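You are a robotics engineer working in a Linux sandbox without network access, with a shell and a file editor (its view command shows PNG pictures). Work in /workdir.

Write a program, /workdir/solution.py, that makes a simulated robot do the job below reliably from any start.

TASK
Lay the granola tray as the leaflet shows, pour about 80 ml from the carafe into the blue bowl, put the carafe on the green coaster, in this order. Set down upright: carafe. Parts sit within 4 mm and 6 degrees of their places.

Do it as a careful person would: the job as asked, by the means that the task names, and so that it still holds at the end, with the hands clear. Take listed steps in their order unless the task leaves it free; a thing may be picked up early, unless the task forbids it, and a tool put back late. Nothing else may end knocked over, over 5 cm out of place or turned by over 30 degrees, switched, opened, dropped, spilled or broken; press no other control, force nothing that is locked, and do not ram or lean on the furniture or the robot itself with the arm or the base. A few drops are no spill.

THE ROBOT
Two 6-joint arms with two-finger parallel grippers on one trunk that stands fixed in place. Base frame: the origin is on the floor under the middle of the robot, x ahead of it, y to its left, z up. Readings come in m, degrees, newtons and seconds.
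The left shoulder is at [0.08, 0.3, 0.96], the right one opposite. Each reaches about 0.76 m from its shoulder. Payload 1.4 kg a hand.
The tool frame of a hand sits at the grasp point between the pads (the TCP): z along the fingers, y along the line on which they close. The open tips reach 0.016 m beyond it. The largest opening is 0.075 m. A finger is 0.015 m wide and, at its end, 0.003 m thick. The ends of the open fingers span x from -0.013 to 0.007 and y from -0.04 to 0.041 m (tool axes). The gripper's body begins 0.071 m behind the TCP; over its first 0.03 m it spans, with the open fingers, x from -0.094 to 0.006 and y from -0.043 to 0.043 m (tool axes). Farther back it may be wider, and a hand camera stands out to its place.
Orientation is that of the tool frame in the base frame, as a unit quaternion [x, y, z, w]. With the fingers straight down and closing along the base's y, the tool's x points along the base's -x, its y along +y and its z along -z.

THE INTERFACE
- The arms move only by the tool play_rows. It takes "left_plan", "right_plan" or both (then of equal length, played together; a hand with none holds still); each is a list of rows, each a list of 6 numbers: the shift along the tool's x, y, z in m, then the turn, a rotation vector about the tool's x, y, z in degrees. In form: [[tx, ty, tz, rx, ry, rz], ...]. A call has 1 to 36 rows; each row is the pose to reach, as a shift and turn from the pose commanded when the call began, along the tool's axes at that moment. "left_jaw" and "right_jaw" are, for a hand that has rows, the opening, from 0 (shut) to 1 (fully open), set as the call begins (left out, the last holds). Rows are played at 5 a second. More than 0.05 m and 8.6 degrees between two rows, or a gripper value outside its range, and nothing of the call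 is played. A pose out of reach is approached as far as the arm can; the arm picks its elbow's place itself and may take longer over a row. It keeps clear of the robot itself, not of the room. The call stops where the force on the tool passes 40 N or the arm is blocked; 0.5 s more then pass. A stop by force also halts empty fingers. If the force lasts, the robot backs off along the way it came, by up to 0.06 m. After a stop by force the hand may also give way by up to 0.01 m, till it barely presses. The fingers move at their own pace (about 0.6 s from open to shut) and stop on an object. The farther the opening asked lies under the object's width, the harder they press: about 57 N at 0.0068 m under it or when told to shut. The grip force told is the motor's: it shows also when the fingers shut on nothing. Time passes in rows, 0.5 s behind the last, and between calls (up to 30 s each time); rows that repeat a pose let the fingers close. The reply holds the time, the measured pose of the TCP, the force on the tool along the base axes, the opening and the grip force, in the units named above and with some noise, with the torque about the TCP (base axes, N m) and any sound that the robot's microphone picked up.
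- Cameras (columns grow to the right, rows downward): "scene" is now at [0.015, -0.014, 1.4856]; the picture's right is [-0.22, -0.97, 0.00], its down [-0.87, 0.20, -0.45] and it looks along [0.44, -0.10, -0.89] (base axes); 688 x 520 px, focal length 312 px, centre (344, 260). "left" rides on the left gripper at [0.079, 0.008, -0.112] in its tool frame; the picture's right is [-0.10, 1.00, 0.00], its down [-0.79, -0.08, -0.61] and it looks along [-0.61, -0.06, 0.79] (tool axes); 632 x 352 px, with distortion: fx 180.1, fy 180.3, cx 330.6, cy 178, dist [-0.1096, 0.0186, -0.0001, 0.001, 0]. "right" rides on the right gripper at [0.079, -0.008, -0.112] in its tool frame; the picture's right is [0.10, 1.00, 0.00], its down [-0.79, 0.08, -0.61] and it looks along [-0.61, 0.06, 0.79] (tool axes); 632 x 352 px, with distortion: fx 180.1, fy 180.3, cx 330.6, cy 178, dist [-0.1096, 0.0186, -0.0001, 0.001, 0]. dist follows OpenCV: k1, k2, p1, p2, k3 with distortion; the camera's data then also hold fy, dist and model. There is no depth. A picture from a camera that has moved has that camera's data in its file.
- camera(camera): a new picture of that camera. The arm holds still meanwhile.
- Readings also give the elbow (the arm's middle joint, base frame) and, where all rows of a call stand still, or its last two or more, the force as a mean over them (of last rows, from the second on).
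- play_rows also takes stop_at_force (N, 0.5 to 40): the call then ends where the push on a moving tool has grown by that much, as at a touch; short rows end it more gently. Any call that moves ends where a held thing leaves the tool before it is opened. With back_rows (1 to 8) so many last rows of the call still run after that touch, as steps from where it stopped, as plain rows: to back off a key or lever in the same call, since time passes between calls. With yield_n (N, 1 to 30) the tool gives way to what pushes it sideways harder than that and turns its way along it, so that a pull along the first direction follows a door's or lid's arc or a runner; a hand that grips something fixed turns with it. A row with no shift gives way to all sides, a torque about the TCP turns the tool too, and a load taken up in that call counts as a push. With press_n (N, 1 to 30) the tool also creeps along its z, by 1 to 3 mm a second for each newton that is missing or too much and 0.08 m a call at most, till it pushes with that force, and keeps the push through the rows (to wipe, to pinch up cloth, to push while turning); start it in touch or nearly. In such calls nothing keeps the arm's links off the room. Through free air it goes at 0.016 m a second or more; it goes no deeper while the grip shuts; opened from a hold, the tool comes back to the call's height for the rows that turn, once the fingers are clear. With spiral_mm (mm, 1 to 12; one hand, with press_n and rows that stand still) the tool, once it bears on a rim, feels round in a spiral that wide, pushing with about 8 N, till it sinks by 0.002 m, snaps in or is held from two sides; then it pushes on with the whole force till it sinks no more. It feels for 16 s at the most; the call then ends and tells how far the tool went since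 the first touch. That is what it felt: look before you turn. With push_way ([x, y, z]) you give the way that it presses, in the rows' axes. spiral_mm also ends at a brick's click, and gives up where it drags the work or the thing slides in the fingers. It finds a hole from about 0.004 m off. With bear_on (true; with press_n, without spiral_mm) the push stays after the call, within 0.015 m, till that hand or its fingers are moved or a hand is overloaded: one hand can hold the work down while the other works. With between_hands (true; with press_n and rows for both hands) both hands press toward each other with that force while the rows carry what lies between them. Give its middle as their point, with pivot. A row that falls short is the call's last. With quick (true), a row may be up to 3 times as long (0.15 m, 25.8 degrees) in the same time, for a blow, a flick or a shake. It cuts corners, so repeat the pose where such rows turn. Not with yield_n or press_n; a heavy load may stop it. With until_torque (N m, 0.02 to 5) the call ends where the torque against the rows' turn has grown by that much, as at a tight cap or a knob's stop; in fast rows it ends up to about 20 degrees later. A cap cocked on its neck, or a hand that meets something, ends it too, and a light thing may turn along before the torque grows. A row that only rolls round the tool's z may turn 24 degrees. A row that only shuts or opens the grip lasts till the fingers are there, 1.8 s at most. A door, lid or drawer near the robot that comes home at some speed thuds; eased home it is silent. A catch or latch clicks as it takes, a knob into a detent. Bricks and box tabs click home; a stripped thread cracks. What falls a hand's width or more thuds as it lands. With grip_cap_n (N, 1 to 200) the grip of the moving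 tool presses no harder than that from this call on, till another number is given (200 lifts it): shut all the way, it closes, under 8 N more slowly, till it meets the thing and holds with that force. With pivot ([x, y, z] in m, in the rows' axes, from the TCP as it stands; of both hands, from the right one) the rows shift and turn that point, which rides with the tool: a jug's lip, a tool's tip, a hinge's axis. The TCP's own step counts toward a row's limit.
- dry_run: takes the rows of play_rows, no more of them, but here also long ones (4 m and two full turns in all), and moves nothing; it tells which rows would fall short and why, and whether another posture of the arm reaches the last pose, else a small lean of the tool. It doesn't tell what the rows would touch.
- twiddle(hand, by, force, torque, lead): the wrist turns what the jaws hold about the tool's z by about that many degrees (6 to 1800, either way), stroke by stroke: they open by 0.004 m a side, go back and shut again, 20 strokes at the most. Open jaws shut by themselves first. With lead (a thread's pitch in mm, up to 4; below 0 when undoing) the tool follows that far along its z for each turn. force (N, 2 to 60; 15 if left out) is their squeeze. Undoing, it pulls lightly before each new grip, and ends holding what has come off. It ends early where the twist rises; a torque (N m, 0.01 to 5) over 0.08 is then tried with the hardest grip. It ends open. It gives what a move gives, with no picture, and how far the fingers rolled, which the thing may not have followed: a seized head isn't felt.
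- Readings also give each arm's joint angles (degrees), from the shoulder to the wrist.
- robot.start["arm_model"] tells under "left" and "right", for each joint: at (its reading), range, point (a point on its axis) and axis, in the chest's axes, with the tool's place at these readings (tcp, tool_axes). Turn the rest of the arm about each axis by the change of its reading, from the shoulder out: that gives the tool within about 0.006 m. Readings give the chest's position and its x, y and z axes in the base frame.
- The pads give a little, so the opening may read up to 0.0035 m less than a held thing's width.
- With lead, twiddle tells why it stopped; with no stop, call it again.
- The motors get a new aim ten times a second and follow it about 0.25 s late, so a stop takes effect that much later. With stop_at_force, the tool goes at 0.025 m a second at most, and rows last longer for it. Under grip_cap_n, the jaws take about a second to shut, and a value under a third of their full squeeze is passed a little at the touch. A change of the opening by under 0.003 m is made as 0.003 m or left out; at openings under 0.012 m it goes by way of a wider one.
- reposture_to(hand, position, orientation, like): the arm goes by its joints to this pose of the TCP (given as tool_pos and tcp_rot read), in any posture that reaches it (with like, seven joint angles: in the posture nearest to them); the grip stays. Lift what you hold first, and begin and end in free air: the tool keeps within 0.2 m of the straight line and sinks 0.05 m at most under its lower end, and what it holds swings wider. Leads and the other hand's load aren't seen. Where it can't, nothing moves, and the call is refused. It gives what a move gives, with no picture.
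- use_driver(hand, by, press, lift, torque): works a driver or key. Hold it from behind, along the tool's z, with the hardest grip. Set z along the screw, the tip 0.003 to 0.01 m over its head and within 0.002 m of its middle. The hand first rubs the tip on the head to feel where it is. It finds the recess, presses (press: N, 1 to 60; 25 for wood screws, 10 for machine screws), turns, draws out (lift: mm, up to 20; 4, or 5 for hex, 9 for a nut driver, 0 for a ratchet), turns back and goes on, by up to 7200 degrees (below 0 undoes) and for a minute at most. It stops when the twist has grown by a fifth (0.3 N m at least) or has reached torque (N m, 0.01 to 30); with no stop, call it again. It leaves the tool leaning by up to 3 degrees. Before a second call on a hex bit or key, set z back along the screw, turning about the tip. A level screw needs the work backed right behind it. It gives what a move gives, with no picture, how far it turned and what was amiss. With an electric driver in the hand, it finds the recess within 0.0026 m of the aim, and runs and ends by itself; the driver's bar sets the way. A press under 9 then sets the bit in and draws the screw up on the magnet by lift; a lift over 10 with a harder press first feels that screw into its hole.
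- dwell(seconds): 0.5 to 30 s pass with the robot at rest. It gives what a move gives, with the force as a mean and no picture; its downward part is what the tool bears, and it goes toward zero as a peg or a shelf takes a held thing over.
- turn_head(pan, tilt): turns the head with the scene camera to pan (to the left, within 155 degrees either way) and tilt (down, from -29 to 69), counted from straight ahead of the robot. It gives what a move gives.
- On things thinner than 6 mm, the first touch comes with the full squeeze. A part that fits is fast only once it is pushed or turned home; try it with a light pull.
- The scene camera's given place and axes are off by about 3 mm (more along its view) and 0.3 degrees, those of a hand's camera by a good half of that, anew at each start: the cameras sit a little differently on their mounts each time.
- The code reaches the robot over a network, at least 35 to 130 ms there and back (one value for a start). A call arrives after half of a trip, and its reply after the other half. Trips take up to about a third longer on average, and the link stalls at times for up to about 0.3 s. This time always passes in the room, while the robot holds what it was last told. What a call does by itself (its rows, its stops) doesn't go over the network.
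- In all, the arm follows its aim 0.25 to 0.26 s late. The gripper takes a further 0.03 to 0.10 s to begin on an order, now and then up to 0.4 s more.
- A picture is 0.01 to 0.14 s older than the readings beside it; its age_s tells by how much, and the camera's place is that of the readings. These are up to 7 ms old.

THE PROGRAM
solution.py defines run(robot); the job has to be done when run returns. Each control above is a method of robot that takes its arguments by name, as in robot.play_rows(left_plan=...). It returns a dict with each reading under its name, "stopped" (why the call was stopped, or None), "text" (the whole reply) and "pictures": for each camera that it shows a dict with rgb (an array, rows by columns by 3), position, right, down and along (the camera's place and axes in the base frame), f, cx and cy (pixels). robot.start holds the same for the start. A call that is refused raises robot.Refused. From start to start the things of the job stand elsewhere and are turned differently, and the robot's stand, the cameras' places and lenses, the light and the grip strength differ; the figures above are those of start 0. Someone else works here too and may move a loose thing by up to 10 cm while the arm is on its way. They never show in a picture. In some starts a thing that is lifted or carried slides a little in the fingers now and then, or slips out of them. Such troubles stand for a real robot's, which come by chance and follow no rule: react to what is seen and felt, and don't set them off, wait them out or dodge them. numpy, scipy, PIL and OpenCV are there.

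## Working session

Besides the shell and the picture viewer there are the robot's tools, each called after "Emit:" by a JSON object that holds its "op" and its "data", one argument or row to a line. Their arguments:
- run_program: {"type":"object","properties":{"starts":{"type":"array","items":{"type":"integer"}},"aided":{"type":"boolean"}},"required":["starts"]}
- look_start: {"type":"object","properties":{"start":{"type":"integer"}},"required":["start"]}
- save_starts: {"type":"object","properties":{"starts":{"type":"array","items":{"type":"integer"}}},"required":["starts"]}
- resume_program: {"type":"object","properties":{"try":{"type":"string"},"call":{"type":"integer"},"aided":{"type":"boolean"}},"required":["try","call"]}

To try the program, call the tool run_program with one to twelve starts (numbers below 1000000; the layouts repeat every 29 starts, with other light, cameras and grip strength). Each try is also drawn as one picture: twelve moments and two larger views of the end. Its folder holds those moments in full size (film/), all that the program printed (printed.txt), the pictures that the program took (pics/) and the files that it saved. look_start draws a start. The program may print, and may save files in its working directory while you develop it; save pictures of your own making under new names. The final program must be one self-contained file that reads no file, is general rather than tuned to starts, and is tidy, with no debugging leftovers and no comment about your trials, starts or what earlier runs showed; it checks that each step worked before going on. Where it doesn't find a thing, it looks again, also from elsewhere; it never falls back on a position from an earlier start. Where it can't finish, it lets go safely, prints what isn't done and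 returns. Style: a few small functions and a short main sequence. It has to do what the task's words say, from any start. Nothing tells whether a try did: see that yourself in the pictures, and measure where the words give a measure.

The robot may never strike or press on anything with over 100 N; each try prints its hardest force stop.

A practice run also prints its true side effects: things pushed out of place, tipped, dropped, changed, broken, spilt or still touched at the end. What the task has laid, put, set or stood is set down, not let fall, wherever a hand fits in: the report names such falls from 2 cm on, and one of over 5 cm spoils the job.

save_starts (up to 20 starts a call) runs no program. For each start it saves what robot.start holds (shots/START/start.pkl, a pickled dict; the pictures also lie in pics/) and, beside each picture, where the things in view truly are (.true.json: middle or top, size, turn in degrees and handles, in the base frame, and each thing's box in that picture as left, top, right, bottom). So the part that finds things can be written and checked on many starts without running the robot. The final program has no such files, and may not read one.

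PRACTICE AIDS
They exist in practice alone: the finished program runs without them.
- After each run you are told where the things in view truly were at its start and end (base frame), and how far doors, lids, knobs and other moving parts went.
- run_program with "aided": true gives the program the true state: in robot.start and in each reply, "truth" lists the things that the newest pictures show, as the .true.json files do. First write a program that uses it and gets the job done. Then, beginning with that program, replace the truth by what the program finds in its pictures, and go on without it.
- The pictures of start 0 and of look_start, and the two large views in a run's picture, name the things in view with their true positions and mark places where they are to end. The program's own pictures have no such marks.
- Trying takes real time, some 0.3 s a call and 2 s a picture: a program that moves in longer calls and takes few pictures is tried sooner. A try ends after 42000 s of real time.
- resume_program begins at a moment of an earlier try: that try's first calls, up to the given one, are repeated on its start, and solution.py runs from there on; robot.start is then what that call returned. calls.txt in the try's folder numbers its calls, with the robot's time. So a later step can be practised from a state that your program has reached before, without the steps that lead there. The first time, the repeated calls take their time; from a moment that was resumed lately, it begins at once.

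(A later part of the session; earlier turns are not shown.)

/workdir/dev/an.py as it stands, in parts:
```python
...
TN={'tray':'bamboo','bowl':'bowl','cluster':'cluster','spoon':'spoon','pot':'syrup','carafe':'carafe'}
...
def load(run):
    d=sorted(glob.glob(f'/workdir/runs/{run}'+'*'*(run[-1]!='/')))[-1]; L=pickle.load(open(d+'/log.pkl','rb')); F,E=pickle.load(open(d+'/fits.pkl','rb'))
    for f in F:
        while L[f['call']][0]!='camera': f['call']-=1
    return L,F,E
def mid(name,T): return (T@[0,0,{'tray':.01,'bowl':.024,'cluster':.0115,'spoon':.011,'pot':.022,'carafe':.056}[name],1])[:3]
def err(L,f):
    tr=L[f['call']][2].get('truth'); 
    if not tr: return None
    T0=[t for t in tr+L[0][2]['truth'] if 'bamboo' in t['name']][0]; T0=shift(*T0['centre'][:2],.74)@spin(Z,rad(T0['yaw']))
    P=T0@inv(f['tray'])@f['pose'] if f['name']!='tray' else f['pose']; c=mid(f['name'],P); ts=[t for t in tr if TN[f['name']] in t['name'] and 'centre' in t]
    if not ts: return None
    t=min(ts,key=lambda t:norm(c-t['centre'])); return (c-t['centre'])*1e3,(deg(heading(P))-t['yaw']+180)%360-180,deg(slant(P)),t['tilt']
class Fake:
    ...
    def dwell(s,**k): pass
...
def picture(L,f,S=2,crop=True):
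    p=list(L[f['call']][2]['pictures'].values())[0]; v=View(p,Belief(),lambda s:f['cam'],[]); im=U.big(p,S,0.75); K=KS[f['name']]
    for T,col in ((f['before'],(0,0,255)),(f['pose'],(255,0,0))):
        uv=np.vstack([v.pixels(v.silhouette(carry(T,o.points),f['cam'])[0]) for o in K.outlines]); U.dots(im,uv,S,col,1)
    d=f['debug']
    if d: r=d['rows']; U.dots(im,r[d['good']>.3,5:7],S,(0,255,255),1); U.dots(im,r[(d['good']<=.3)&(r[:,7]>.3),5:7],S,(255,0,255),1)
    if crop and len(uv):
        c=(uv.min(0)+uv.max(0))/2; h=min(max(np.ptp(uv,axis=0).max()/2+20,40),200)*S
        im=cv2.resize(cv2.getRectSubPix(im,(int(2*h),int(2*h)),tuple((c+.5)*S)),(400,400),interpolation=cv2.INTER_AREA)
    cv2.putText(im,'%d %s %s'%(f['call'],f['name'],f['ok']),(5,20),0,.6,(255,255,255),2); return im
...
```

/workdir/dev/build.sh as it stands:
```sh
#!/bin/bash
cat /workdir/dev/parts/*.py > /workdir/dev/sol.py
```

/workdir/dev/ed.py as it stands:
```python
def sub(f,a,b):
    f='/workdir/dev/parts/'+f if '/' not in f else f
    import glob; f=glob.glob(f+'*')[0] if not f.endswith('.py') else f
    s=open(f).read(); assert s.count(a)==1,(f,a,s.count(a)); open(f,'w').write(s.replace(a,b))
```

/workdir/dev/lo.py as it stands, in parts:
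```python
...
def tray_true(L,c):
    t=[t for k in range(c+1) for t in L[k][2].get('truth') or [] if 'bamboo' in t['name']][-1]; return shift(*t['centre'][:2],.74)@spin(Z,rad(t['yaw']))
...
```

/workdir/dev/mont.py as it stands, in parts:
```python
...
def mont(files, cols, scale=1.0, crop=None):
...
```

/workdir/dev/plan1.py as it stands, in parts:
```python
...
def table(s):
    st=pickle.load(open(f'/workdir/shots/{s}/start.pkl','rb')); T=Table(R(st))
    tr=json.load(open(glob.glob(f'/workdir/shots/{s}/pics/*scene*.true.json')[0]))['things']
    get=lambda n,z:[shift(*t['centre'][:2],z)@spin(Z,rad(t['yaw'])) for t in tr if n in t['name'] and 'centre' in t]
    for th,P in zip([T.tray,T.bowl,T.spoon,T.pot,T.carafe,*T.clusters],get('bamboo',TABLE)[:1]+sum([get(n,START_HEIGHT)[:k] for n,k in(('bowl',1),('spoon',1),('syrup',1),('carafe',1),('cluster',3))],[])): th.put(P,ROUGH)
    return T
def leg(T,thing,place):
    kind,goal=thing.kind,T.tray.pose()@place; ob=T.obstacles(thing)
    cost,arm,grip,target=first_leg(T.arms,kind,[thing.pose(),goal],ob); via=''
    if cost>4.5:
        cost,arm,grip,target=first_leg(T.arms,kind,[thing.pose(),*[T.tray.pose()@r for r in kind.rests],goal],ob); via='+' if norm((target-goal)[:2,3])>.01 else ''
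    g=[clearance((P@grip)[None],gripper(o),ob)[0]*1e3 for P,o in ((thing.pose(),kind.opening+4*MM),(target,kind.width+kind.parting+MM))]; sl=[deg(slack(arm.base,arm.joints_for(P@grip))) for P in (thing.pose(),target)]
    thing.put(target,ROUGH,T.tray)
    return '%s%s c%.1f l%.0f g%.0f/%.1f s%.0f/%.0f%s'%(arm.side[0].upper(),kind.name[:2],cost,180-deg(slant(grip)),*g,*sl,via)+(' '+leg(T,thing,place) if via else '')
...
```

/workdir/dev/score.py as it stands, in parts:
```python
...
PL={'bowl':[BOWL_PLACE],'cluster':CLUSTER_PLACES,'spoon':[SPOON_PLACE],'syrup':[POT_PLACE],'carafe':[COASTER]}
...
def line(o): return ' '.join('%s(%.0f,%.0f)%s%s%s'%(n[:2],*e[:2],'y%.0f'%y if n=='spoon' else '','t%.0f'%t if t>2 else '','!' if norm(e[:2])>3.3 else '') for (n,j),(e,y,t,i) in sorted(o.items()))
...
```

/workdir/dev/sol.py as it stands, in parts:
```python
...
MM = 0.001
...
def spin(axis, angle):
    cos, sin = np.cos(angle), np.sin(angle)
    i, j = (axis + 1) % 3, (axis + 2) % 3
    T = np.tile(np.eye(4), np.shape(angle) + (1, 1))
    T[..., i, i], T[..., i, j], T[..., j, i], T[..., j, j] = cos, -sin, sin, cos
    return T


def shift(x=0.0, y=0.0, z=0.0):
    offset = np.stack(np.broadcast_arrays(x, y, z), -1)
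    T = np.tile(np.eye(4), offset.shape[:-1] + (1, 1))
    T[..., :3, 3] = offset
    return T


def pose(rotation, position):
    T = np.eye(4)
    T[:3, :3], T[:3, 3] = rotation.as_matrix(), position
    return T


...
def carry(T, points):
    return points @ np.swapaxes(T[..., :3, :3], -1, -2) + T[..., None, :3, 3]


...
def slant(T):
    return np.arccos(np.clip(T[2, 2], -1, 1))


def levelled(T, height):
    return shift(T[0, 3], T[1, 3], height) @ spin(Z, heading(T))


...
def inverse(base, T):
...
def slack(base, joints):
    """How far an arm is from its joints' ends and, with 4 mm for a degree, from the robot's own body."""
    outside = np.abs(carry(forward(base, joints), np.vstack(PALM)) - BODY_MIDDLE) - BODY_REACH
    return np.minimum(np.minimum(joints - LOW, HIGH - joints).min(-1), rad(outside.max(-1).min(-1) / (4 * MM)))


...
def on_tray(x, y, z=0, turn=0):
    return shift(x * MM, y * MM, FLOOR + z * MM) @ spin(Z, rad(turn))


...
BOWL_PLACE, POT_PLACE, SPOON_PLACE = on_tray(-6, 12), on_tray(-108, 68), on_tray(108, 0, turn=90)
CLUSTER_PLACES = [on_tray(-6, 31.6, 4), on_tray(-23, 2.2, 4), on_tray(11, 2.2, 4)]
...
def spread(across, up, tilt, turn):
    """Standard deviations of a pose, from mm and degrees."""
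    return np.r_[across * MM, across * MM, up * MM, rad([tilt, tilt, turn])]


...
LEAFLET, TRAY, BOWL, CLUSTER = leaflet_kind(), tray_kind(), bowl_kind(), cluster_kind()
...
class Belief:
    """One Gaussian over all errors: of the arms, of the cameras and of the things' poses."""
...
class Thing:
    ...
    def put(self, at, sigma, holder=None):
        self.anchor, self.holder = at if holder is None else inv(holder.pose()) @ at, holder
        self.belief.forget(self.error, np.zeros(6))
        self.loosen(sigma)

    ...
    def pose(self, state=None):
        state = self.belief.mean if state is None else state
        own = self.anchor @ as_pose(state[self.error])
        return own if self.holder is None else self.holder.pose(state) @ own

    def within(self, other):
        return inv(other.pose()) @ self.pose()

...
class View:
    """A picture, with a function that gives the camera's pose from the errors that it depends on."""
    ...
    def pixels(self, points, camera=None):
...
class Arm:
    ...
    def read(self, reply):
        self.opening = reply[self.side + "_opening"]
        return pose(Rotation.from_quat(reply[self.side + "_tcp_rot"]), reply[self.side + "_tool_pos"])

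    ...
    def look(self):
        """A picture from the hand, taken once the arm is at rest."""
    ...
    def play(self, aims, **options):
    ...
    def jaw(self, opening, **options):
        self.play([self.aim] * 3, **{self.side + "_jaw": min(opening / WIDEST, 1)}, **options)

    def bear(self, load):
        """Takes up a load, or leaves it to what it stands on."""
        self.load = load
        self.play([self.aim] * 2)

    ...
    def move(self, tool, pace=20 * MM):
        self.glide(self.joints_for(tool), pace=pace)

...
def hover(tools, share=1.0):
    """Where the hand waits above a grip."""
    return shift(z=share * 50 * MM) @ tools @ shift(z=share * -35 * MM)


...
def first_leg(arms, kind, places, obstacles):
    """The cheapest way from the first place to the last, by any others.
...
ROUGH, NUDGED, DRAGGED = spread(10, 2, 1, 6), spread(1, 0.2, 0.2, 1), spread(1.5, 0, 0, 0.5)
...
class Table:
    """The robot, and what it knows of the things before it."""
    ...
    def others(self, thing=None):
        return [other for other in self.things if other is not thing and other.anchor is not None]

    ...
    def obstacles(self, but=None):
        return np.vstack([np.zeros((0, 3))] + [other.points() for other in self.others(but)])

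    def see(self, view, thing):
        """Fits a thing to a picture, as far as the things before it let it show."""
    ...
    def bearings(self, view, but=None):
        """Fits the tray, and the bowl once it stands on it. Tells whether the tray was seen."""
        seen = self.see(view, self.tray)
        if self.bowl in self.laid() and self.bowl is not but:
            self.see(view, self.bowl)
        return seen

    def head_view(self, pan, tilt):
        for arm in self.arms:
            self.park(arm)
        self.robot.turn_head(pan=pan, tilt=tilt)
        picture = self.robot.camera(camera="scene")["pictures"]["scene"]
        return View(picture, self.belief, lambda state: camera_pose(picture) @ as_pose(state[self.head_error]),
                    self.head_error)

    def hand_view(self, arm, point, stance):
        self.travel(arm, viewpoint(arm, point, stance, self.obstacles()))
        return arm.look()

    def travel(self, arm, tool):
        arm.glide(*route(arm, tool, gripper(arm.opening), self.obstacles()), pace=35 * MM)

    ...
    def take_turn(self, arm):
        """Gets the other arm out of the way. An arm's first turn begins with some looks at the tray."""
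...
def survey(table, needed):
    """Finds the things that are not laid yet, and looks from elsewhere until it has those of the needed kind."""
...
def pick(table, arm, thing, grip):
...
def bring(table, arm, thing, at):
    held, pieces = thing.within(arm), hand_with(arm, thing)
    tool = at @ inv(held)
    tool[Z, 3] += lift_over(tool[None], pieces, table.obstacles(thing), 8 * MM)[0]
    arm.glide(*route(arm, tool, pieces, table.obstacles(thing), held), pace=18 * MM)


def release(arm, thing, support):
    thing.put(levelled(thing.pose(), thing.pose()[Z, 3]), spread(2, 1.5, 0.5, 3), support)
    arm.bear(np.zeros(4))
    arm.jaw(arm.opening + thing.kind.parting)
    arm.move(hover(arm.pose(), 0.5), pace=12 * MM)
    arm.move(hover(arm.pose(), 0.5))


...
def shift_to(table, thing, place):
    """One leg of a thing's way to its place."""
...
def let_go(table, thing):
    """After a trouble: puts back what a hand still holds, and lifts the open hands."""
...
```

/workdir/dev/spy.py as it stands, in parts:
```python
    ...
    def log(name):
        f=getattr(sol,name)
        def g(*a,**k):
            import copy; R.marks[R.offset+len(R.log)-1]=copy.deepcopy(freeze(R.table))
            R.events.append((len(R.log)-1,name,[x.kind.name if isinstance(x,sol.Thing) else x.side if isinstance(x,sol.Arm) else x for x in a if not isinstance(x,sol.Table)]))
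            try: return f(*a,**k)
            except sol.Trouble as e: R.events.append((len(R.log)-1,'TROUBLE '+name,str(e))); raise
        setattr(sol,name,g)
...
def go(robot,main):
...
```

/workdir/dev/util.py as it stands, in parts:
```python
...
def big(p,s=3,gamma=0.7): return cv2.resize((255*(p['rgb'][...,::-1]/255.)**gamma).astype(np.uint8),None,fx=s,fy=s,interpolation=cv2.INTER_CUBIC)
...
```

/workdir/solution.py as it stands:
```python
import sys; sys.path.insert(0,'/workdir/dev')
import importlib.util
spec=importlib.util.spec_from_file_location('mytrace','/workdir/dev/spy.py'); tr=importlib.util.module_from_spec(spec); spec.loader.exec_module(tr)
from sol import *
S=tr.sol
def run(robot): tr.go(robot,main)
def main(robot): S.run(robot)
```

View /workdir/dev/a.png

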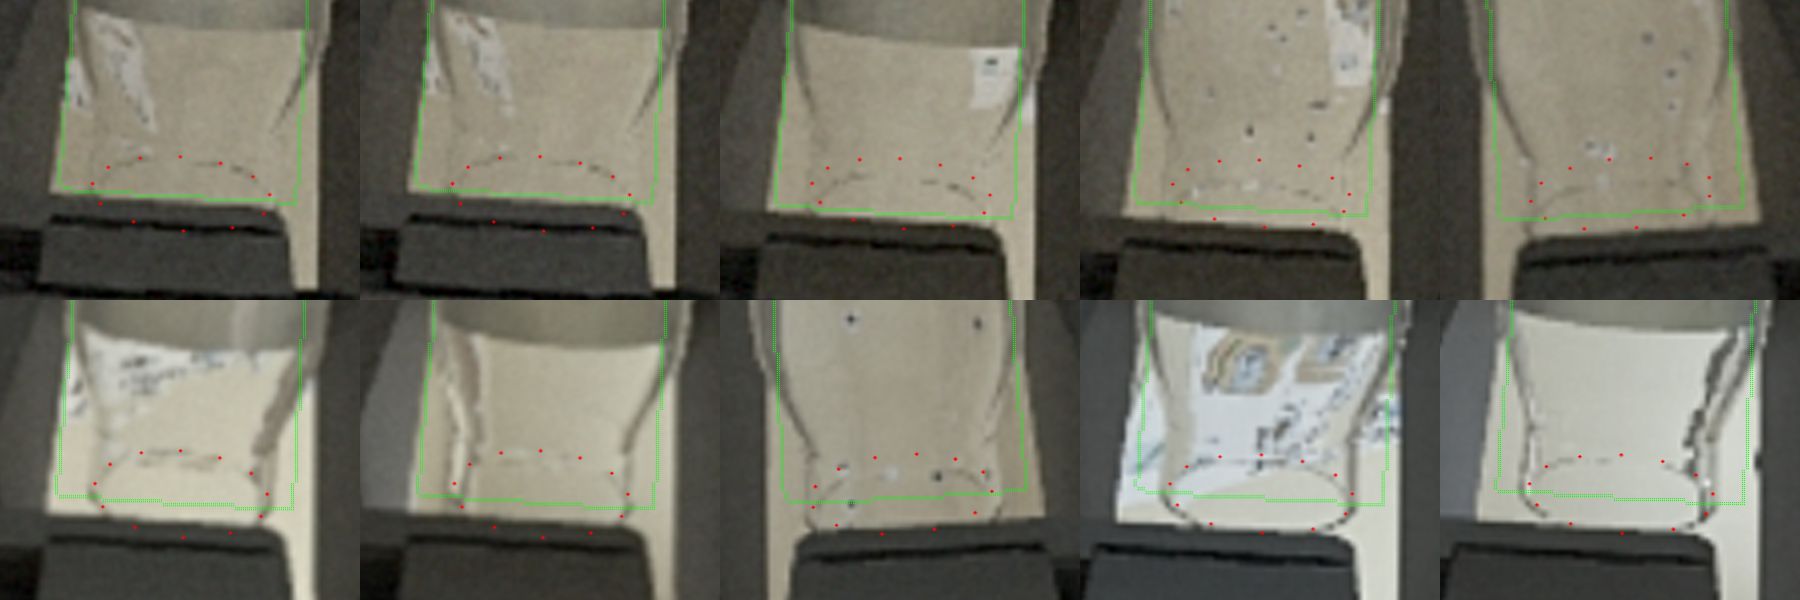

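```bash
cd /workdir/dev; cat > rl.py <<'E'
"""rl.py RUN names: the truth (tray frame, against the place) in the calls round each release"""
from an import *
from score import PL
from lo import tray_true
for run in sys.argv[2:]:
  for d in sorted(glob.glob(f'/workdir/runs/{run}*')):
    L,F,E=load(d.split('/')[-1]+'/')
    for c,n,r in E:
        if n!='release' or r[1] not in sys.argv[1]: continue
        out=[]; st=[e for e in E if e[1]=='settle' and e[0]<=c][-1][2]; f=[f for f in F if f['call']<=c and f['name']==r[1]][-1]; T0=tray_true(L,c)
        for j in range(c-st['n']-1,c+5):
            ts=[((inv(T0)@[*t['centre'],1])[:3],t) for t in L[j][2].get('truth') or [] if TN[r[1]] in t['name'] and 'centre' in t]
            if not ts: continue
            b=mid(r[1],inv(f['tray'])@f['pose']); x,t=min(ts,key=lambda t:norm(t[0]-b)); p=min(PL[{'pot':'syrup'}.get(r[1],r[1])],key=lambda p:norm(p[:2,3]-b[:2])); e=(x-mid(r[1],p))*1e3
            s='%.0f,%.0f,%.0f'%tuple(e+.01)+('t%d'%t['tilt'] if t['tilt']>1 else '')
            if norm(e)<25: out.append(('|' if j==c+1 else '')+(s if s!=(out and last) else '.')); last=s
        if out: print(d[-7:],c,r[0][0].upper()+r[1][:2],'l%.0f'%(180-deg(slant(f['tools'][r[0]=='right']))),' '.join(out),' g1',(T0[:3,:3].T@st['g1'][:3]*1e3),'bel',(T0[:3,:3].T@err(L,f)[0]))
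E
python rl.py spoon,cluster,pot,bowl 024_start0 024_start1/ 024_start17 024_start20
```

```text
_start0 44 Lbo l25 1,1,5 . -1,-0,2 . |-1,-1,2 -1,-1,0 . .  g1 [ 0.1 -0.1 -1.7] bel [-0.2  1.1  0.5]
_start0 98 Rcl l42 -2,-1,2t3 . -2,-0,2t3 |. -3,-0,-0 -2,-1,-0 .  g1 [-0.2 -0.6 -0.1] bel [ 2.  -0.7 -0.1]
_start0 189 Rcl l29 -1,-1,1 . -2,0,2 -0,1,1 |. -0,1,-0 . .  g1 [0.7 0.2 0.5] bel [ 1.1 -0.7 -0.4]
_start0 279 Rcl l16 -1,-1,2 . -0,0,1 |. -0,0,-0 . .  g1 [-0.4 -0.1  0.7] bel [ 0.5 -1.4 -0.8]
_start0 315 Rsp l20 0,0,1 . |0,0,0 -1,-0,-1 . .  g1 [0.4 0.5 1.2] bel [-0.6 -0.7 -0.7]
_start0 367 Rpo l35 -2,1,5 . 1,-1,1 . 0,-0,1 0,1,1 |. 0,-0,0 . .  g1 [-0.2  0.4 -1.5] bel [ 1.8 -0.4  0.5]Traceback (most recent call last):
  File "/workdir/dev/rl.py", line 7, in <module>
    L,F,E=load(d.split('/')[-1]+'/')
          ~~~~^^^^^^^^^^^^^^^^^^^^^^
  File "/workdir/dev/an.py", line 9, in load
    d=sorted(glob.glob(f'/workdir/runs/{run}'+'*'*(run[-1]!='/')))[-1]; L=pickle.load(open(d+'/log.pkl','rb')); F,E=pickle.load(open(d+'/fits.pkl','rb'))
      ~~~~~~~~~~~~~~~~~~~~~~~~~~~~~~~~~~~~~~~~~~~~~~~~~~~~~~~~~~~~^^^^
IndexError: list index out of range
```

```bash
cd /workdir/dev; python rl.py spoon,cluster,pot,bowl 024_start1 024_start20 | grep -v "start11 [5-9]"
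```

```text
_start1 43 Lbo l25 1,2,1 . -0,2,0 -0,1,0 -0,1,1 -0,-0,1 |. 1,-0,0 . .  g1 [-1.1  0.1 -1.9] bel [-0.5 -0.4  1.6]
_start1 88 Lcl l28 -2,2,1 . |-2,2,-0 1,3,-0 -2,3,-0 .  g1 [ 0.7  0.4 -0.4] bel [ 1.5 -3.4  1.4]
_start1 133 Lcl l15 -2,-1,-0 . -1,-1,-0 -1,0,-0 3,3,1 |. 3,3,-0 . .  g1 [-3.5 -2.7  0.7] bel [ 1.3 -0.4 -0. ]
_start1 183 Rcl l26 -3,-1,1 . |. -4,-1,-0 -3,-3,-0 .  g1 [-0.3  0.7 -0. ] bel [4.5 0.6 1. ]
_start1 228 Rcl l34 -0,0,1 . -0,0,1t2 . |-0,1,1t2 -0,-1,-0 . .  g1 [-0.6  0.2 -1.1] bel [1.5 0.5 1.5]
_start1 272 Rcl l35 -2,0,-0 . -4,3,2 -2,1,1 -2,1,-0 -2,1,1 |. 0,1,-0 . .  g1 [-0.6 -0.4  0. ] bel [ 2.7 -2.2  1.2]
_start1 321 Lcl l28 2,3,2 . 2,2,2 |. 2,2,-0 2,1,-0 .  g1 [-0.3  0.  -0.4] bel [-0.7 -1.3  0.4]
_start1 412 Lsp l12 -0,4,2t7 . -1,3,1t7 -2,3,1t7 -2,2,1t7 |. -3,2,-1 . .  g1 [ 0.8 -0.6 -1. ] bel [ 0.7 -2.9  0.3]
_start1 453 Rsp l11 2,2,0t5 . |2,3,0t5 3,3,-1 . .  g1 [-0.2  0.2  1.9] bel [-1.7 -2.1 -0.4]
_start1 495 Rsp l3 1,2,2t2 . 2,2,1t2 |. 2,2,-1 . .  g1 [-0.1 -0.   1.6] bel [-1.9 -2.5 -2.2]
_start1 538 Rpo l20 -1,0,4 . . . . |. -1,0,0 . .  g1 [-1.4  0.1 -4.7] bel [ 2.1 -0.1  2.9]
start11 44 Lbo l34 1,1,5 . -1,-1,3 |-1,-2,2 -2,-2,0 . .  g1 [-0.2 -0.4 -2.7] bel [1.3 0.4 0.2]
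start11 134 Rbo l26 -0,3,3 . 2,1,2t2 . |2,1,1t2 2,0,0 . .  g1 [ 0.8  0.1 -0.6] bel [-1.3 -0.8  0.4]
start11 217 Rcl l34 2,-0,1 . 1,-0,1 |. 1,-1,-0 . .  g1 [-0.2  0.2 -0.2] bel [ 0.3 -0.9  0.4]
start11 312 Rcl l16 0,-1,3 . |. 0,-1,-0 -0,-3,-0 .  g1 [ 0.4 -0.5 -0.8] bel [ 0.2 -0.  -0.2]
start11 400 Rcl l36 -0,-1,2 . . |. -1,-1,-0 . .  g1 [-0.6  0.   0.2] bel [ 2.2 -0.  -0.5]
start17 45 Lbo l27 1,1,8 . -0,-0,0 -0,-0,1 1,-1,1t2 . |. 0,1,0 . .  g1 [-1.7 -2.1 -1. ] bel [2.1 0.5 0.2]
start17 95 Lcl l23 2,2,4 . 1,1,-0 . . 1,1,1 |. -2,-0,-0 -2,1,-0 .  g1 [-3.1  0.2 -0.1] bel [0.4 0.1 0.2]
start17 139 Lcl l33 -3,0,1 . |. -3,0,-0 -3,-1,-0 .  g1 [0.6 0.2 1.2] bel [ 1.9 -0.9 -0.2]
start17 188 Lcl l33 -4,-1,1 . -2,-2,1 -3,-2,1 |. -3,-2,-0 . .  g1 [-0.2  0.4  1.1] bel [ 1.9  1.1 -0.5]
start17 235 Rsp l20 2,1,1 . |1,3,1 1,4,-1 . .  g1 [-0.5 -0.3  0.9] bel [-1.1 -1.1 -0.4]
start17 273 Rsp l20 1,2,1t2 . |. 1,2,-1 . .  g1 [ 0.4 -0.8  0.4] bel [-1.  -0.8  0.1]
start17 311 Rbo l26 2,-2,1t2 . 1,-1,2t2 |. 1,-1,0 . .  g1 [-0.3 -0.6 -0.1] bel [-1.3  0.1 -0.4]
start17 400 Lpo l34 0,-0,2t2 . 1,-0,1t2 |1,-1,1t2 1,-1,0 . .  g1 [-0.   0.2 -1.5] bel [-2.5  0.5  0.5]
start20 49 Lbo l27 1,2,3t2 . -0,1,1t2 -0,0,1t2 . -0,-1,1t2 |-1,-1,1t2 -0,0,0 . .  g1 [-1.4  1.6 -2.5] bel [ 1.1 -0.6  2.9]
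start20 113 Rcl l29 1,2,3t2 . 1,1,3t2 . . |. 1,1,-0 1,0,-0 .  g1 [-0.   0.7 -0.2] bel [-0.9 -3.  -1.7]
start20 155 Lcl l38 -2,-1,1 . -1,-1,1 |. -1,-1,-0 . .  g1 [0.3 0.3 0.7] bel [ 0.5 -0.8 -0. ]
start20 197 Rcl l34 -1,-3,2 . -1,-1,3 |. -1,-1,-0 . .  g1 [ 0.1 -0.6 -0.5] bel [ 0.7  0.8 -1.1]
start20 236 Rsp l10 -1,0,0 . 1,-0,0 1,1,0 |. 1,1,-1 . .  g1 [-0.4  0.9  1.1] bel [-0.5 -1.1 -0.3]
start20 281 Rpo l26 -1,-0,0 . -2,1,0 . |. -0,2,0 . .  g1 [-0.6  0.  -2.1] bel [ 1.8 -0.7  2.3]
```

```bash
cd /workdir/dev; cat > cl2.py <<'E'
"""the cluster's look in its own frame: steep pictures warped on the plane through its middle"""
from an import *
from lo import tray_true
tiles=[]
for run in ['024_start0','024_start17','024_start20','024_start11']:
    L,F,E=load(run); n=0
    for f in F:
        if f['name']!='cluster' or f['held'] or L[f['call']][1]['camera']=='scene': continue
        c=f['call']; T0=tray_true(L,c); G=T0@inv(f['tray']); b=mid('cluster',G@f['pose']); ts=[t for t in L[c][2]['truth'] if 'cluster' in t['name']]
        if not ts: continue
        t=min(ts,key=lambda t:norm(b-t['centre'])); cam=G@f['cam']; d=cam[:3,3]-t['centre']; el=deg(np.arcsin(d[2]/norm(d)))
        if norm(b-t['centre'])>.006 or el<62 or norm(d)>.24 or t['tilt']: continue
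        p=list(L[c][2]['pictures'].values())[0]; v=View(p,Belief(),lambda s:cam,[]); x,y=np.meshgrid(np.linspace(-.024,.024,160),np.linspace(.024,-.024,160))
        P=carry(shift(*t['centre'])@spin(Z,rad(t['yaw'])),np.dstack([x,y,0*x-.004]).reshape(-1,3)).reshape(160,160,3)
        im=cv2.remap((255*(v.rgb/255)**.6).astype(np.uint8),v.pixels(P).astype(np.float32),None,cv2.INTER_CUBIC)[...,::-1].copy()
        cv2.circle(im,(80,80),50,(0,0,255),1); az=np.arctan2(d[1],d[0])-rad(t['yaw']); cv2.line(im,(int(80+65*np.cos(az)),int(80-65*np.sin(az))),(int(80+78*np.cos(az)),int(80-78*np.sin(az))),(0,255,255),2)
        cv2.putText(im,'%s:%d e%.0f'%(run[9:],c,el),(2,12),0,.4,(255,255,255)); tiles.append(im)
print(len(tiles)); cv2.imwrite('a.png',U.mont(tiles[::max(1,len(tiles)//40)][:40],10,1))
E
python cl2.py
```

```text
12
```

View /workdir/dev/a.png

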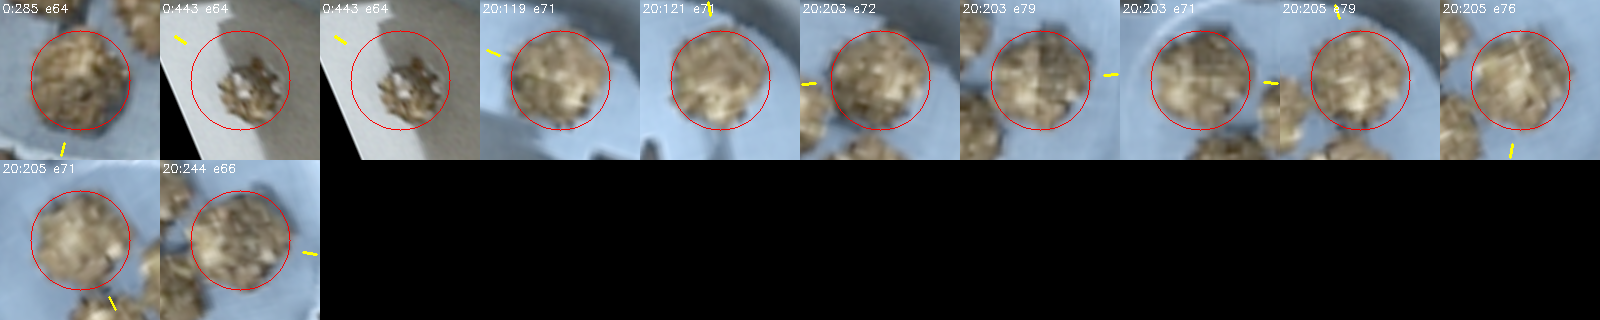

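```bash
cd /workdir/dev; python - <<'E'
from ed import sub
sub('20','play=(1.5, 2.5, 0.5, 0)','play=(1.5, 0.4, 0.5, 0)')
sub('20','''                rests=[on_tray(x, y, 2, turn + back) for back in (0, 180)
                       for x, y, turn in ((-32, -80, 0), (-46, -52, -24), (-80, 0, 73))])''',
'''                rests=[on_tray(x, y, z, turn + back) for back in (0, 180)
                       for x, y, z, turn in ((-32, -82, 2, 0), (-106, 0, 4, 90), (-100, -4, 4, 105))])''')
sub('40','''    def bear(self, load):
        """Takes up a load, or leaves it to what it stands on."""
        self.load = load
        self.play([self.aim] * 2)

''','''    def let_loose(self, opening):
        self.load = np.zeros(4)
        self.jaw(opening)

''')
sub('70','''def check_hold(''','''def bear(arm, thing, less=0.0):
    """Makes up for the thing's weight from the next move on."""
    arm.load = (thing.kind.weight - less) * thing.within(arm) @ np.r_[thing.kind.solid.mean(0), 1]


def check_hold(''')
sub('70','''    arm.bear(kind.weight * thing.within(arm) @ np.r_[kind.solid.mean(0), 1])
''','''    bear(arm, thing)
''')
sub('70','''def release(arm, thing, support):
    thing.put(levelled(thing.pose(), thing.pose()[Z, 3]), spread(2, 1.5, 0.5, 3), support)
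    arm.bear(np.zeros(4))
    arm.jaw(arm.opening + thing.kind.parting)
''','''def release(arm, thing, height, support):
    thing.put(levelled(thing.pose(), height), spread(2, 0.4, 0.5, 3), support)
    arm.let_loose(arm.opening + thing.kind.parting)
''')
sub('70','''    release(arm, thing, table.tray)''','''    release(arm, thing, target(0)[Z, 3], table.tray)''')
sub('70','''            arm.bear(np.zeros(4))
        if arm.opening < thing.kind.opening - 3 * MM:
            arm.jaw(thing.kind.opening)
''','''        if arm.load.any() or arm.opening < thing.kind.opening - 3 * MM:
            arm.let_loose(thing.kind.opening)
''')
E
./build.sh; cat > plan2.py <<'E'
from plan1 import *
for s in range(29):
    T=table(s)
    if len(T.others())<8: print(s,'missing'); continue
    o=[leg(T,T.bowl,BOWL_PLACE)]
    for c,p in zip(T.clusters,CLUSTER_PLACES): c.put(T.tray.pose()@p,ROUGH)
    try: o+=[leg(T,T.spoon,SPOON_PLACE),leg(T,T.pot,POT_PLACE)]
    except RecursionError: o+=['REC']
    print(s,' | '.join(o))
E
sed -i "s/via='+' if norm((target-goal)\[:2,3\])>.01 else ''/via='+%s'%(np.r_[(inv(T.tray.pose())@target)[:2,3]*1e3,deg(heading(inv(T.tray.pose())@target))].round().astype(int) if kind is SPOON else '') if norm((target-goal)[:2,3])>.01 else ''/" plan1.py; python plan2.py
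```

```text
0 Lbo c2.2 l25 g39/40.1 s49/26 | Rsp c3.0 l20 g39/4.9 s43/38 | Rpo c3.0 l35 g30/7.1 s52/22
1 Lbo c2.0 l25 g53/27.8 s41/38 | Rsp c14.4 l14 g32/8.5 s25/17+[-32 -82   0] Lsp c11.2 l0 g5/7.6 s13/7+[-106    0   90] Rsp c4.9 l0 g5/5.6 s15/14 | Rpo c2.2 l25 g57/10.5 s48/39
2 Lbo c2.0 l25 g57/45.1 s57/40 | Rsp c3.0 l10 g38/5.3 s29/42 | Rpo c2.5 l35 g52/10.6 s59/28
3 Lbo c2.0 l25 g53/42.7 s53/55 | Rsp c8.6 l41 g56/2.3 s56/30+[-32 -82   0] Lsp c3.9 l20 g5/4.9 s32/37 | Rpo c5.8 l52 g27/15.4 s45/18+ Lpo c2.5 l35 g14/9.9 s41/33
4 Lbo c2.0 l25 g49/38.3 s58/38 | Rsp c3.0 l10 g38/5.3 s38/41 | Rpo c2.3 l25 g50/10.3 s41/30
5 Lbo c2.3 l25 g55/40.1 s57/25 | Rsp c3.0 l20 g38/4.9 s39/50 | Rpo c5.0 l25 g55/14.5 s45/41+ Lpo c3.0 l45 g14/9.5 s43/28
6 Lbo c2.0 l25 g48/39.0 s58/42 | Rsp c8.7 l30 g39/5.5 s33/36+[-32 -82 180] Lsp c5.2 l22 g3/4.0 s39/35 | Rpo c2.3 l25 g52/9.7 s47/28
7 Lbo c2.0 l25 g53/31.6 s45/40 | Rsp c10.6 l10 g46/6.7 s48/23+[-32 -82   0] Lsp c7.8 l31 g3/3.7 s26/11 | Rpo c2.2 l25 g41/10.5 s50/47
8 Lbo c2.0 l25 g48/39.5 s55/50 | Rsp c7.4 l20 g51/5.3 s49/32+[-32 -82   0] Lsp c4.5 l30 g4/4.5 s46/31 | Rpo c4.7 l35 g29/14.6 s46/28+ Lpo c2.3 l25 g12/9.6 s44/40
9 Lbo c2.0 l25 g53/39.5 s45/35 | Rsp c3.2 l0 g40/5.6 s23/25 | Rpo c2.2 l25 g48/10.5 s46/45
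10 Lbo c2.0 l25 g48/38.3 s49/47 | Rsp c3.0 l10 g38/5.3 s42/45 | Rpo c4.4 l25 g36/14.5 s50/33+ Lpo c2.3 l25 g14/9.6 s33/35
11 Lbo c2.4 l34 g35/42.2 s57/32 | Rsp c10.0 l40 g45/5.7 s38/48+[-32 -82   0] Lsp c6.6 l41 g6/11.8 s39/42+[-106    0   90] Rsp c3.4 l30 g12/4.5 s40/48 | Rpo c5.4 l45 g18/1.9 s29/35
12 Lbo c2.0 l25 g49/33.8 s53/41 | Rsp c3.3 l0 g40/5.6 s19/24 | Rpo c2.2 l25 g31/10.5 s51/42
13 Lbo c2.0 l25 g54/33.8 s56/47 | Rsp c3.0 l20 g46/5.0 s42/34 | Rpo c6.2 l45 g36/1.1 s50/33
14 Lbo c2.0 l25 g57/24.5 s45/46 | Rsp c6.7 l22 g34/14.4 s20/22+[-106    0   90] Lsp c4.1 l22 g11/3.4 s20/29 | Rpo c2.9 l25 g36/7.8 s53/17
15 Lbo c2.0 l25 g49/39.9 s49/44 | Rsp c3.0 l10 g38/5.3 s29/43 | Rpo c2.5 l35 g31/10.6 s36/29
16 Lbo c2.0 l25 g47/24.5 s55/50 | Rsp c7.1 l20 g38/11.1 s48/38+[-106    0   90] Lsp c4.9 l31 g8/2.6 s26/24 | Rpo c2.5 l25 g56/9.6 s57/21
17 Lbo c2.0 l25 g55/45.1 s54/42 | Rsp c3.0 l20 g38/4.9 s33/47 | Rpo c4.6 l25 g51/14.5 s37/32+ Lpo c2.5 l35 g14/9.9 s39/32
18 Lbo c2.0 l25 g49/23.5 s40/38 | Rsp c3.6 l14 g33/3.9 s34/27 | Rpo c2.4 l25 g36/9.7 s40/21
19 Lbo c2.0 l25 g54/24.5 s56/43 | Rsp c9.5 l22 g38/7.8 s35/19+[-100   -4  105] Lsp c6.7 l41 g4/1.9 s20/26 | Rpo c2.4 l25 g37/9.6 s46/23
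20 Lbo c2.0 l25 g48/39.9 s52/34 | Rsp c3.0 l10 g38/5.3 s34/31 | Rpo c2.2 l25 g47/10.5 s37/47
21 Lbo c2.0 l25 g55/38.3 s54/48 | Rsp c3.1 l10 g39/5.3 s25/45 | Rpo c4.4 l25 g55/14.5 s39/33+ Lpo c2.3 l25 g14/9.6 s33/36
22 Lbo c2.0 l25 g49/24.5 s39/45 | Rsp c3.3 l20 g38/4.9 s35/25 | Rpo c2.8 l25 g42/10.3 s25/14
23 Lbo c2.0 l25 g57/34.7 s44/44 | Rsp c3.2 l20 g51/5.0 s30/23 | Rpo c2.3 l25 g42/9.7 s55/39
24 Lbo c2.0 l25 g48/39.9 s55/46 | Rsp c3.0 l10 g39/5.3 s42/40 | Rpo c4.5 l25 g56/11.6 s37/31+ Lpo c2.3 l25 g12/9.6 s43/55
25 Lbo c2.0 l25 g49/47.6 s50/35 | Rsp c3.1 l10 g39/5.3 s36/25 | Rpo c2.2 l25 g30/10.5 s49/36
26 Lbo c2.0 l25 g49/27.8 s48/48 | Rsp c3.1 l10 g39/5.3 s24/39 | Rpo c3.5 l35 g14/7.1 s25/19
27 Lbo c2.0 l25 g49/31.6 s47/45 | Rsp c3.4 l0 g40/5.6 s20/33 | Rpo c4.6 l25 g30/10.9 s31/30+ Lpo c2.3 l25 g12/10.3 s31/39
28 Lbo c2.1 l25 g38/42.7 s52/31 | Rsp c3.0 l20 g38/4.9 s49/50 | Rpo c2.9 l35 g42/7.1 s60/26
```

```bash
cd /workdir/dev; sed -i "s/    d=sorted(glob.glob(f'\/workdir\/runs\/{run}'+'\*'\*(run\[-1\]!='\/')))\[-1\];/    d=(glob.glob(f'\/workdir\/runs\/{run}') or sorted(glob.glob(f'\/workdir\/runs\/{run}*')))[-1];/" an.py; python an.py 024_start1 spoon 325 400; python - <<'E'
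from an import *
L,F,E=load('024_start1'); T=Table(Fake(L,0)); a=T.arms[1]
for i in range(340,385):
    n,k,r=L[i]
    if 'right_plan' in (k or {}): q=inverse(a.base,a.read(r)); print(i,len(k['right_plan']),np.array(r['right_tool_pos'])*1e3,deg(q).round(),'%.0f'%deg(slack(a.base,q)),r['right_opening'],[(t['centre'],t['tilt']) for t in r['truth'] if 'spoon' in t['name']])
E
```

```text
== look_over ['left'] 
== survey ['spoon'] | 332 spoo 53/61  [-3.4 -1.1  0.5] y-0.3 
== pick ['right', 'spoon'] | 335 spoo 93/98  [-3.6 -0.8  0.6] y-0.5 | 339 spoo 104/108  [-3.6 -0.7  0.7] y-0.5 | 345 spoo 116/124  [-3.6 -0.6  0.8] y-0.5 | 350 spoo 86/97  [-3.5 -0.9 -0.2] y-1.2 t2/3 | 353 spoo* 85/96  [-5.  -2.5  0.4] y-1.5 t3/3 
== set_down ['right', 'spoon'] | 356 spoo* 74/97  [ 0.3 -3.3 -0.6] y-0.3 t1/2 | 358 spoo* 74/94  [ 0.2 -1.8 -4.5] y-1.3 t4/7 | 364 spoo* 70/95  [ 0.5 -3.  -9.3] y-2.1 t2/8 | 367 spoo* 68/94  [-0.2 -3.  -7.7] y-2.9 t0/6 
== release ['right', 'spoon', 'tray'] 
== TROUBLE release the right arm cannot reach 
== TROUBLE set_down the right arm cannot reach 
== let_go ['spoon'] 
== TROUBLE let_go the right arm cannot reach 
== survey ['spoon'] 
== pick ['left', 'spoon'] | 381 spoo 69/95  [-1.6  0.5  2.5] y-0.9 t0/7 | 384 spoo 74/99  [-1.5  0.4  2.1] y-1.0 t0/7 | 391 spoo 66/86  [-1.4  0.4  2.1] y-1.1 t0/7 | 396 spoo 50/69  [-0.6  0.7  2. ] y-0.8 t3/8 | 399 spoo* 50/70  [-0.5  1.1  0.2] y-0.5 t4/8 
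== set_down ['left', 'spoon']
340 3 [ 384.4 -363.3  801.7] [-13.  36. 100.  48. -11. -24.] 31 0.034 [([0.332, -0.368, 0.754], 0)]
341 7 [ 382.3 -360.3  762.2] [-13.  41. 103.  41. -11. -25.] 30 0.034 [([0.332, -0.368, 0.754], 0)]
342 3 [ 382.5 -360.4  762.5] [-13.  40. 103.  41. -11. -25.] 30 0.034 [([0.332, -0.368, 0.754], 0)]
343 3 [ 382.7 -360.3  762.7] [-13.  40. 103.  41. -11. -25.] 30 0.034 [([0.332, -0.368, 0.754], 0)]
344 3 [ 382.5 -360.3  762.3] [-13.  40. 103.  41. -11. -25.] 30 0.034 [([0.332, -0.368, 0.754], 0)]
346 3 [ 382.6 -360.2  762.5] [-13.  40. 103.  41. -10. -25.] 30 0.034 [([0.332, -0.368, 0.754], 0)]
347 3 [ 382.6 -360.1  762.6] [-13.  40. 103.  41. -10. -25.] 31 0.034 [([0.332, -0.367, 0.754], 0)]
348 3 [ 382.6 -360.2  762.6] [-13.  40. 103.  41. -10. -25.] 30 0.034 [([0.332, -0.367, 0.754], 0)]
349 3 [ 385.8 -361.6  761.4] [-13.  40. 103.  40. -10. -25.] 31 0.0207 [([0.332, -0.368, 0.755], 3)]
351 2 [ 385.7 -361.5  761.4] [-13.  40. 103.  40. -10. -25.] 31 0.0207 [([0.332, -0.368, 0.755], 3)]
352 7 [ 382.8 -362.1  785.8] [-13.  37. 102.  45. -10. -25.] 30 0.0207 [([0.33, -0.367, 0.778], 3)]
354 36 [317.4 -61.9 834. ] [ 47.  37.  90.  64.  -5. -74.] 20 0.0204 [([0.345, -0.114, 0.828], 2)]
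355 22 [293.   59.9 821.4] [  63.   50.   71.   71.    1. -103.] 9 0.0204 [([0.348, 0.038, 0.815], 2)]
357 8 [296.   59.7 794.7] [  63.   52.   73.   65.    0. -100.] 9 0.0201 [([0.349, 0.038, 0.794], 7)]
359 3 [294.7  57.3 793. ] [  63.   52.   73.   65.    0. -100.] 9 0.0201 [([0.348, 0.036, 0.794], 8)]
360 3 [294.7  57.4 793.4] [  63.   52.   73.   65.    1. -100.] 9 0.0201 [([0.348, 0.036, 0.794], 8)]
361 3 [293.3  54.8 794. ] [  63.   52.   74.   66.    1. -100.] 9 0.0201 [([0.346, 0.033, 0.794], 8)]
362 3 [294.1  54.3 794.1] [  63.   52.   73.   66.    1. -101.] 9 0.0201 [([0.347, 0.033, 0.794], 7)]
363 6 [293.8  55.7 777.2] [  62.   56.   69.   69.   -1. -101.] 10 0.0201 [([0.346, 0.035, 0.78], 8)]
365 3 [295.   55.9 777.3] [  62.   56.   69.   69.   -0. -102.] 10 0.0201 [([0.347, 0.036, 0.779], 8)]
366 5 [294.2  54.6 770.6] [  62.   59.   66.   71.   -2. -103.] 10 0.0201 [([0.347, 0.034, 0.771], 6)]
368 3 [295.   55.4 770.9] [  62.   59.   66.   71.   -2. -103.] 11 0.0201 [([0.347, 0.034, 0.771], 6)]
369 3 [294.9  56.1 770.7] [  62.   59.   66.   71.   -2. -103.] 10 0.0201 [([0.347, 0.034, 0.771], 6)]
370 3 [295.5  55.5 770.9] [  62.   59.   66.   71.   -2. -103.] 11 0.0201 [([0.348, 0.035, 0.771], 6)]
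371 3 [295.4  55.7 770.8] [  62.   59.   66.   71.   -2. -104.] 10 0.0201 [([0.348, 0.036, 0.771], 6)]
372 2 [295.3  55.9 770.8] [  62.   59.   66.   71.   -2. -104.] 10 0.0201 [([0.348, 0.036, 0.771], 6)]
373 3 [294.5  52.5 772.3] [  62.   59.   66.   72.   -1. -104.] 10 0.0309 [([0.349, 0.034, 0.76], 7)]
374 9 [294.5  53.6 810.2] [  62.   57.   61.   80.   -1. -104.] 4 0.0309 [([0.349, 0.033, 0.76], 7)]
375 36 [ 260.  -343.8  938.3] [ -7.  -8. 121.  65.  -0. -27.] 8 0.0309 [([0.349, 0.033, 0.76], 7)]
376 23 [ 157.9 -570.3 1013.9] [-70.   1.  95.  70.   0.  -0.] 14 0.0309 [([0.349, 0.033, 0.76], 7)]
```

```bash
cd /workdir/dev; python - <<'E'
from an import *
from lo import tray_true
L,F,E=load('024_start6'); tiles=[]
for c in range(176,337):
    if L[c][0]!='camera': continue
    fs=[f for f in F if f['call']==c and f['name']=='tray' and f['ok']]
    if not fs: continue
    f=fs[0]; G=tray_true(L,c)@inv(f['tray']); cam=G@f['cam']; p=list(L[c][2]['pictures'].values())[0]; v=View(p,Belief(),lambda s:cam,[])
    uv=v.pixels(np.array([[.554,-.059,.757]]))[0]
    if c>250 or not(0<uv[0]<p['rgb'].shape[1] and 0<uv[1]<p['rgb'].shape[0]): continue
    im=cv2.getRectSubPix(U.big(p,4,.75),(240,240),tuple((uv+.5)*4)); cv2.circle(im,(120,120),45,(0,0,255),1); cv2.putText(im,'%d %s'%(c,(cam[:3,3]*100).round()),(2,14),0,.45,(255,255,255)); tiles.append(im)
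cv2.imwrite('a.png',U.mont(tiles[:18],6,1))
E
```

```text
(no output)
```

View /workdir/dev/a.png

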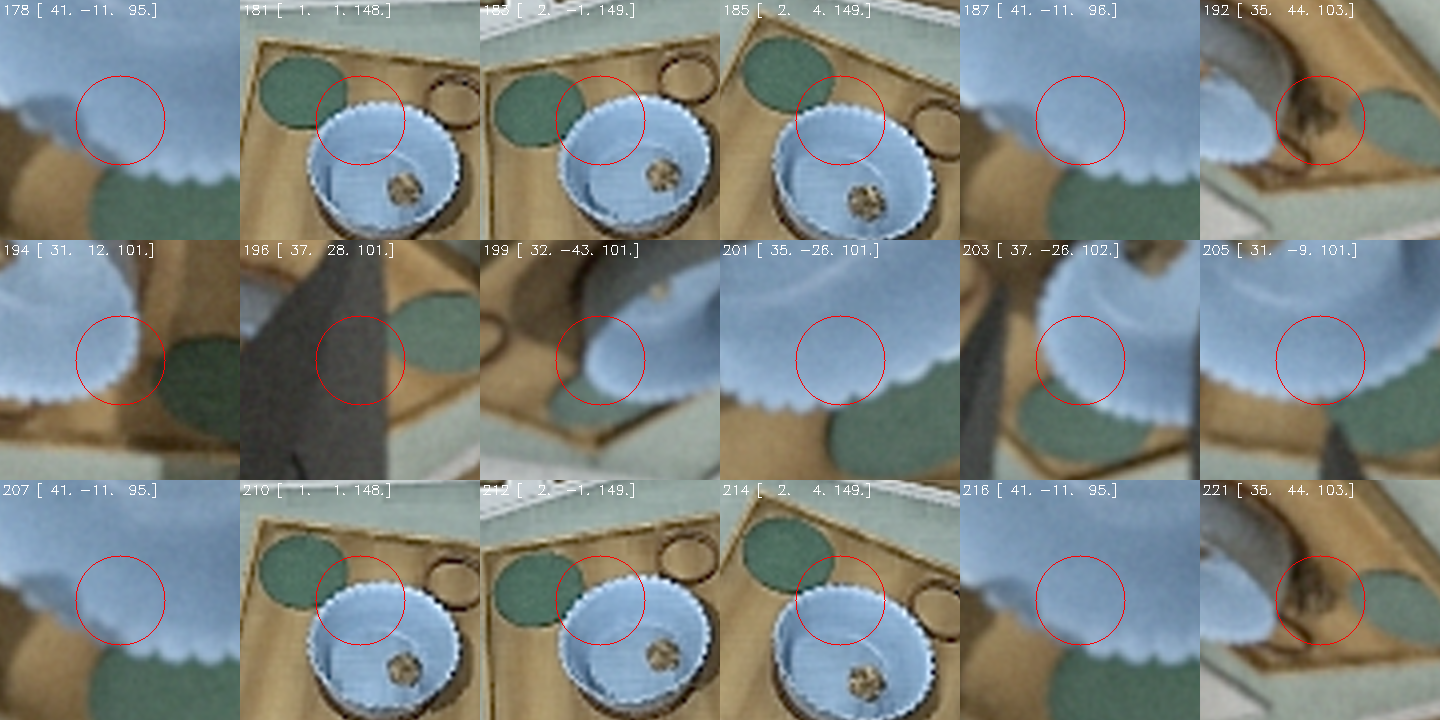

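```bash
cd /workdir/dev; head -4 full.txt > /workdir/solution.py; cat >> /workdir/solution.py <<'E'
def run(robot): tr.go(robot,main)
def main(robot):
    T=Table(robot); survey(T,T.bowl); S.shift_to(T,T.bowl,BOWL_PLACE); rng=np.random.default_rng(int(abs(robot.start['right_tool_pos'][1])*1e4))
    B=T.bowl.pose()[:3,3]; arm=T.arms[0]
    for c,a in zip(T.clusters,(rng.uniform(-30,30),rng.uniform(50,110),rng.uniform(130,200))):
        try:
            P=shift(*B)@spin(Z,rad(a))@shift(rng.uniform(.078,.095))
            cost,arm,grip,target=first_leg(T.arms[:1],CLUSTER,[c.pose(),shift(z=.045)@P],T.obstacles(c))
            S.pick(T,arm,c,grip); bring(T,arm,c,target); arm.let_loose(.05); c.put(shift(z=-.045)@target,ROUGH); robot.dwell(seconds=1)
        except Trouble as e: print(e); S.let_go(T,c)
    T.see(T.head_view(0,62),T.tray); known={}
    def true():
        tr_=robot.log[-1][2]['truth']; t=[t for t in robot.start['truth'] if 'bamboo' in t['name']][0]; G=T.tray.pose()@inv(shift(*t['centre'][:2],.74)@spin(Z,rad(t['yaw'])))
        for t in tr_:
            if 'cluster' in t['name']: known[tuple(np.round(t['centre'][:2],2))]=G@shift(*np.subtract(t['centre'],(0,0,.0115)))
    true()
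    for arm in T.arms:
        T.take_turn(arm)
        for st in ((20,0,250),(30,60,250),(30,-60,250)):
            try: T.bearings(T.hand_view(arm,B+(.03,0,0),st)); true()
            except Trouble as e: print(e)
    for c,P in zip(T.clusters,known.values()): c.put(P,ROUGH)
    for c in T.clusters:
        try:
            cost,arm,grip,target=first_leg(T.arms,CLUSTER,[c.pose(),T.tray.pose()@CLUSTER_PLACES[1]],T.obstacles(c)); print('%.1f'%cost,end=' ')
            T.take_turn(arm); arm.jaw(.049); T.travel(arm,hover(c.pose()@grip)); T.bearings(arm.look()); arm.move(hover(c.pose()@grip,.6)); T.bearings(arm.look()); arm.move(hover(c.pose()@grip))
        except Trouble as e: print(e)
E
```

```text
(no output)
```

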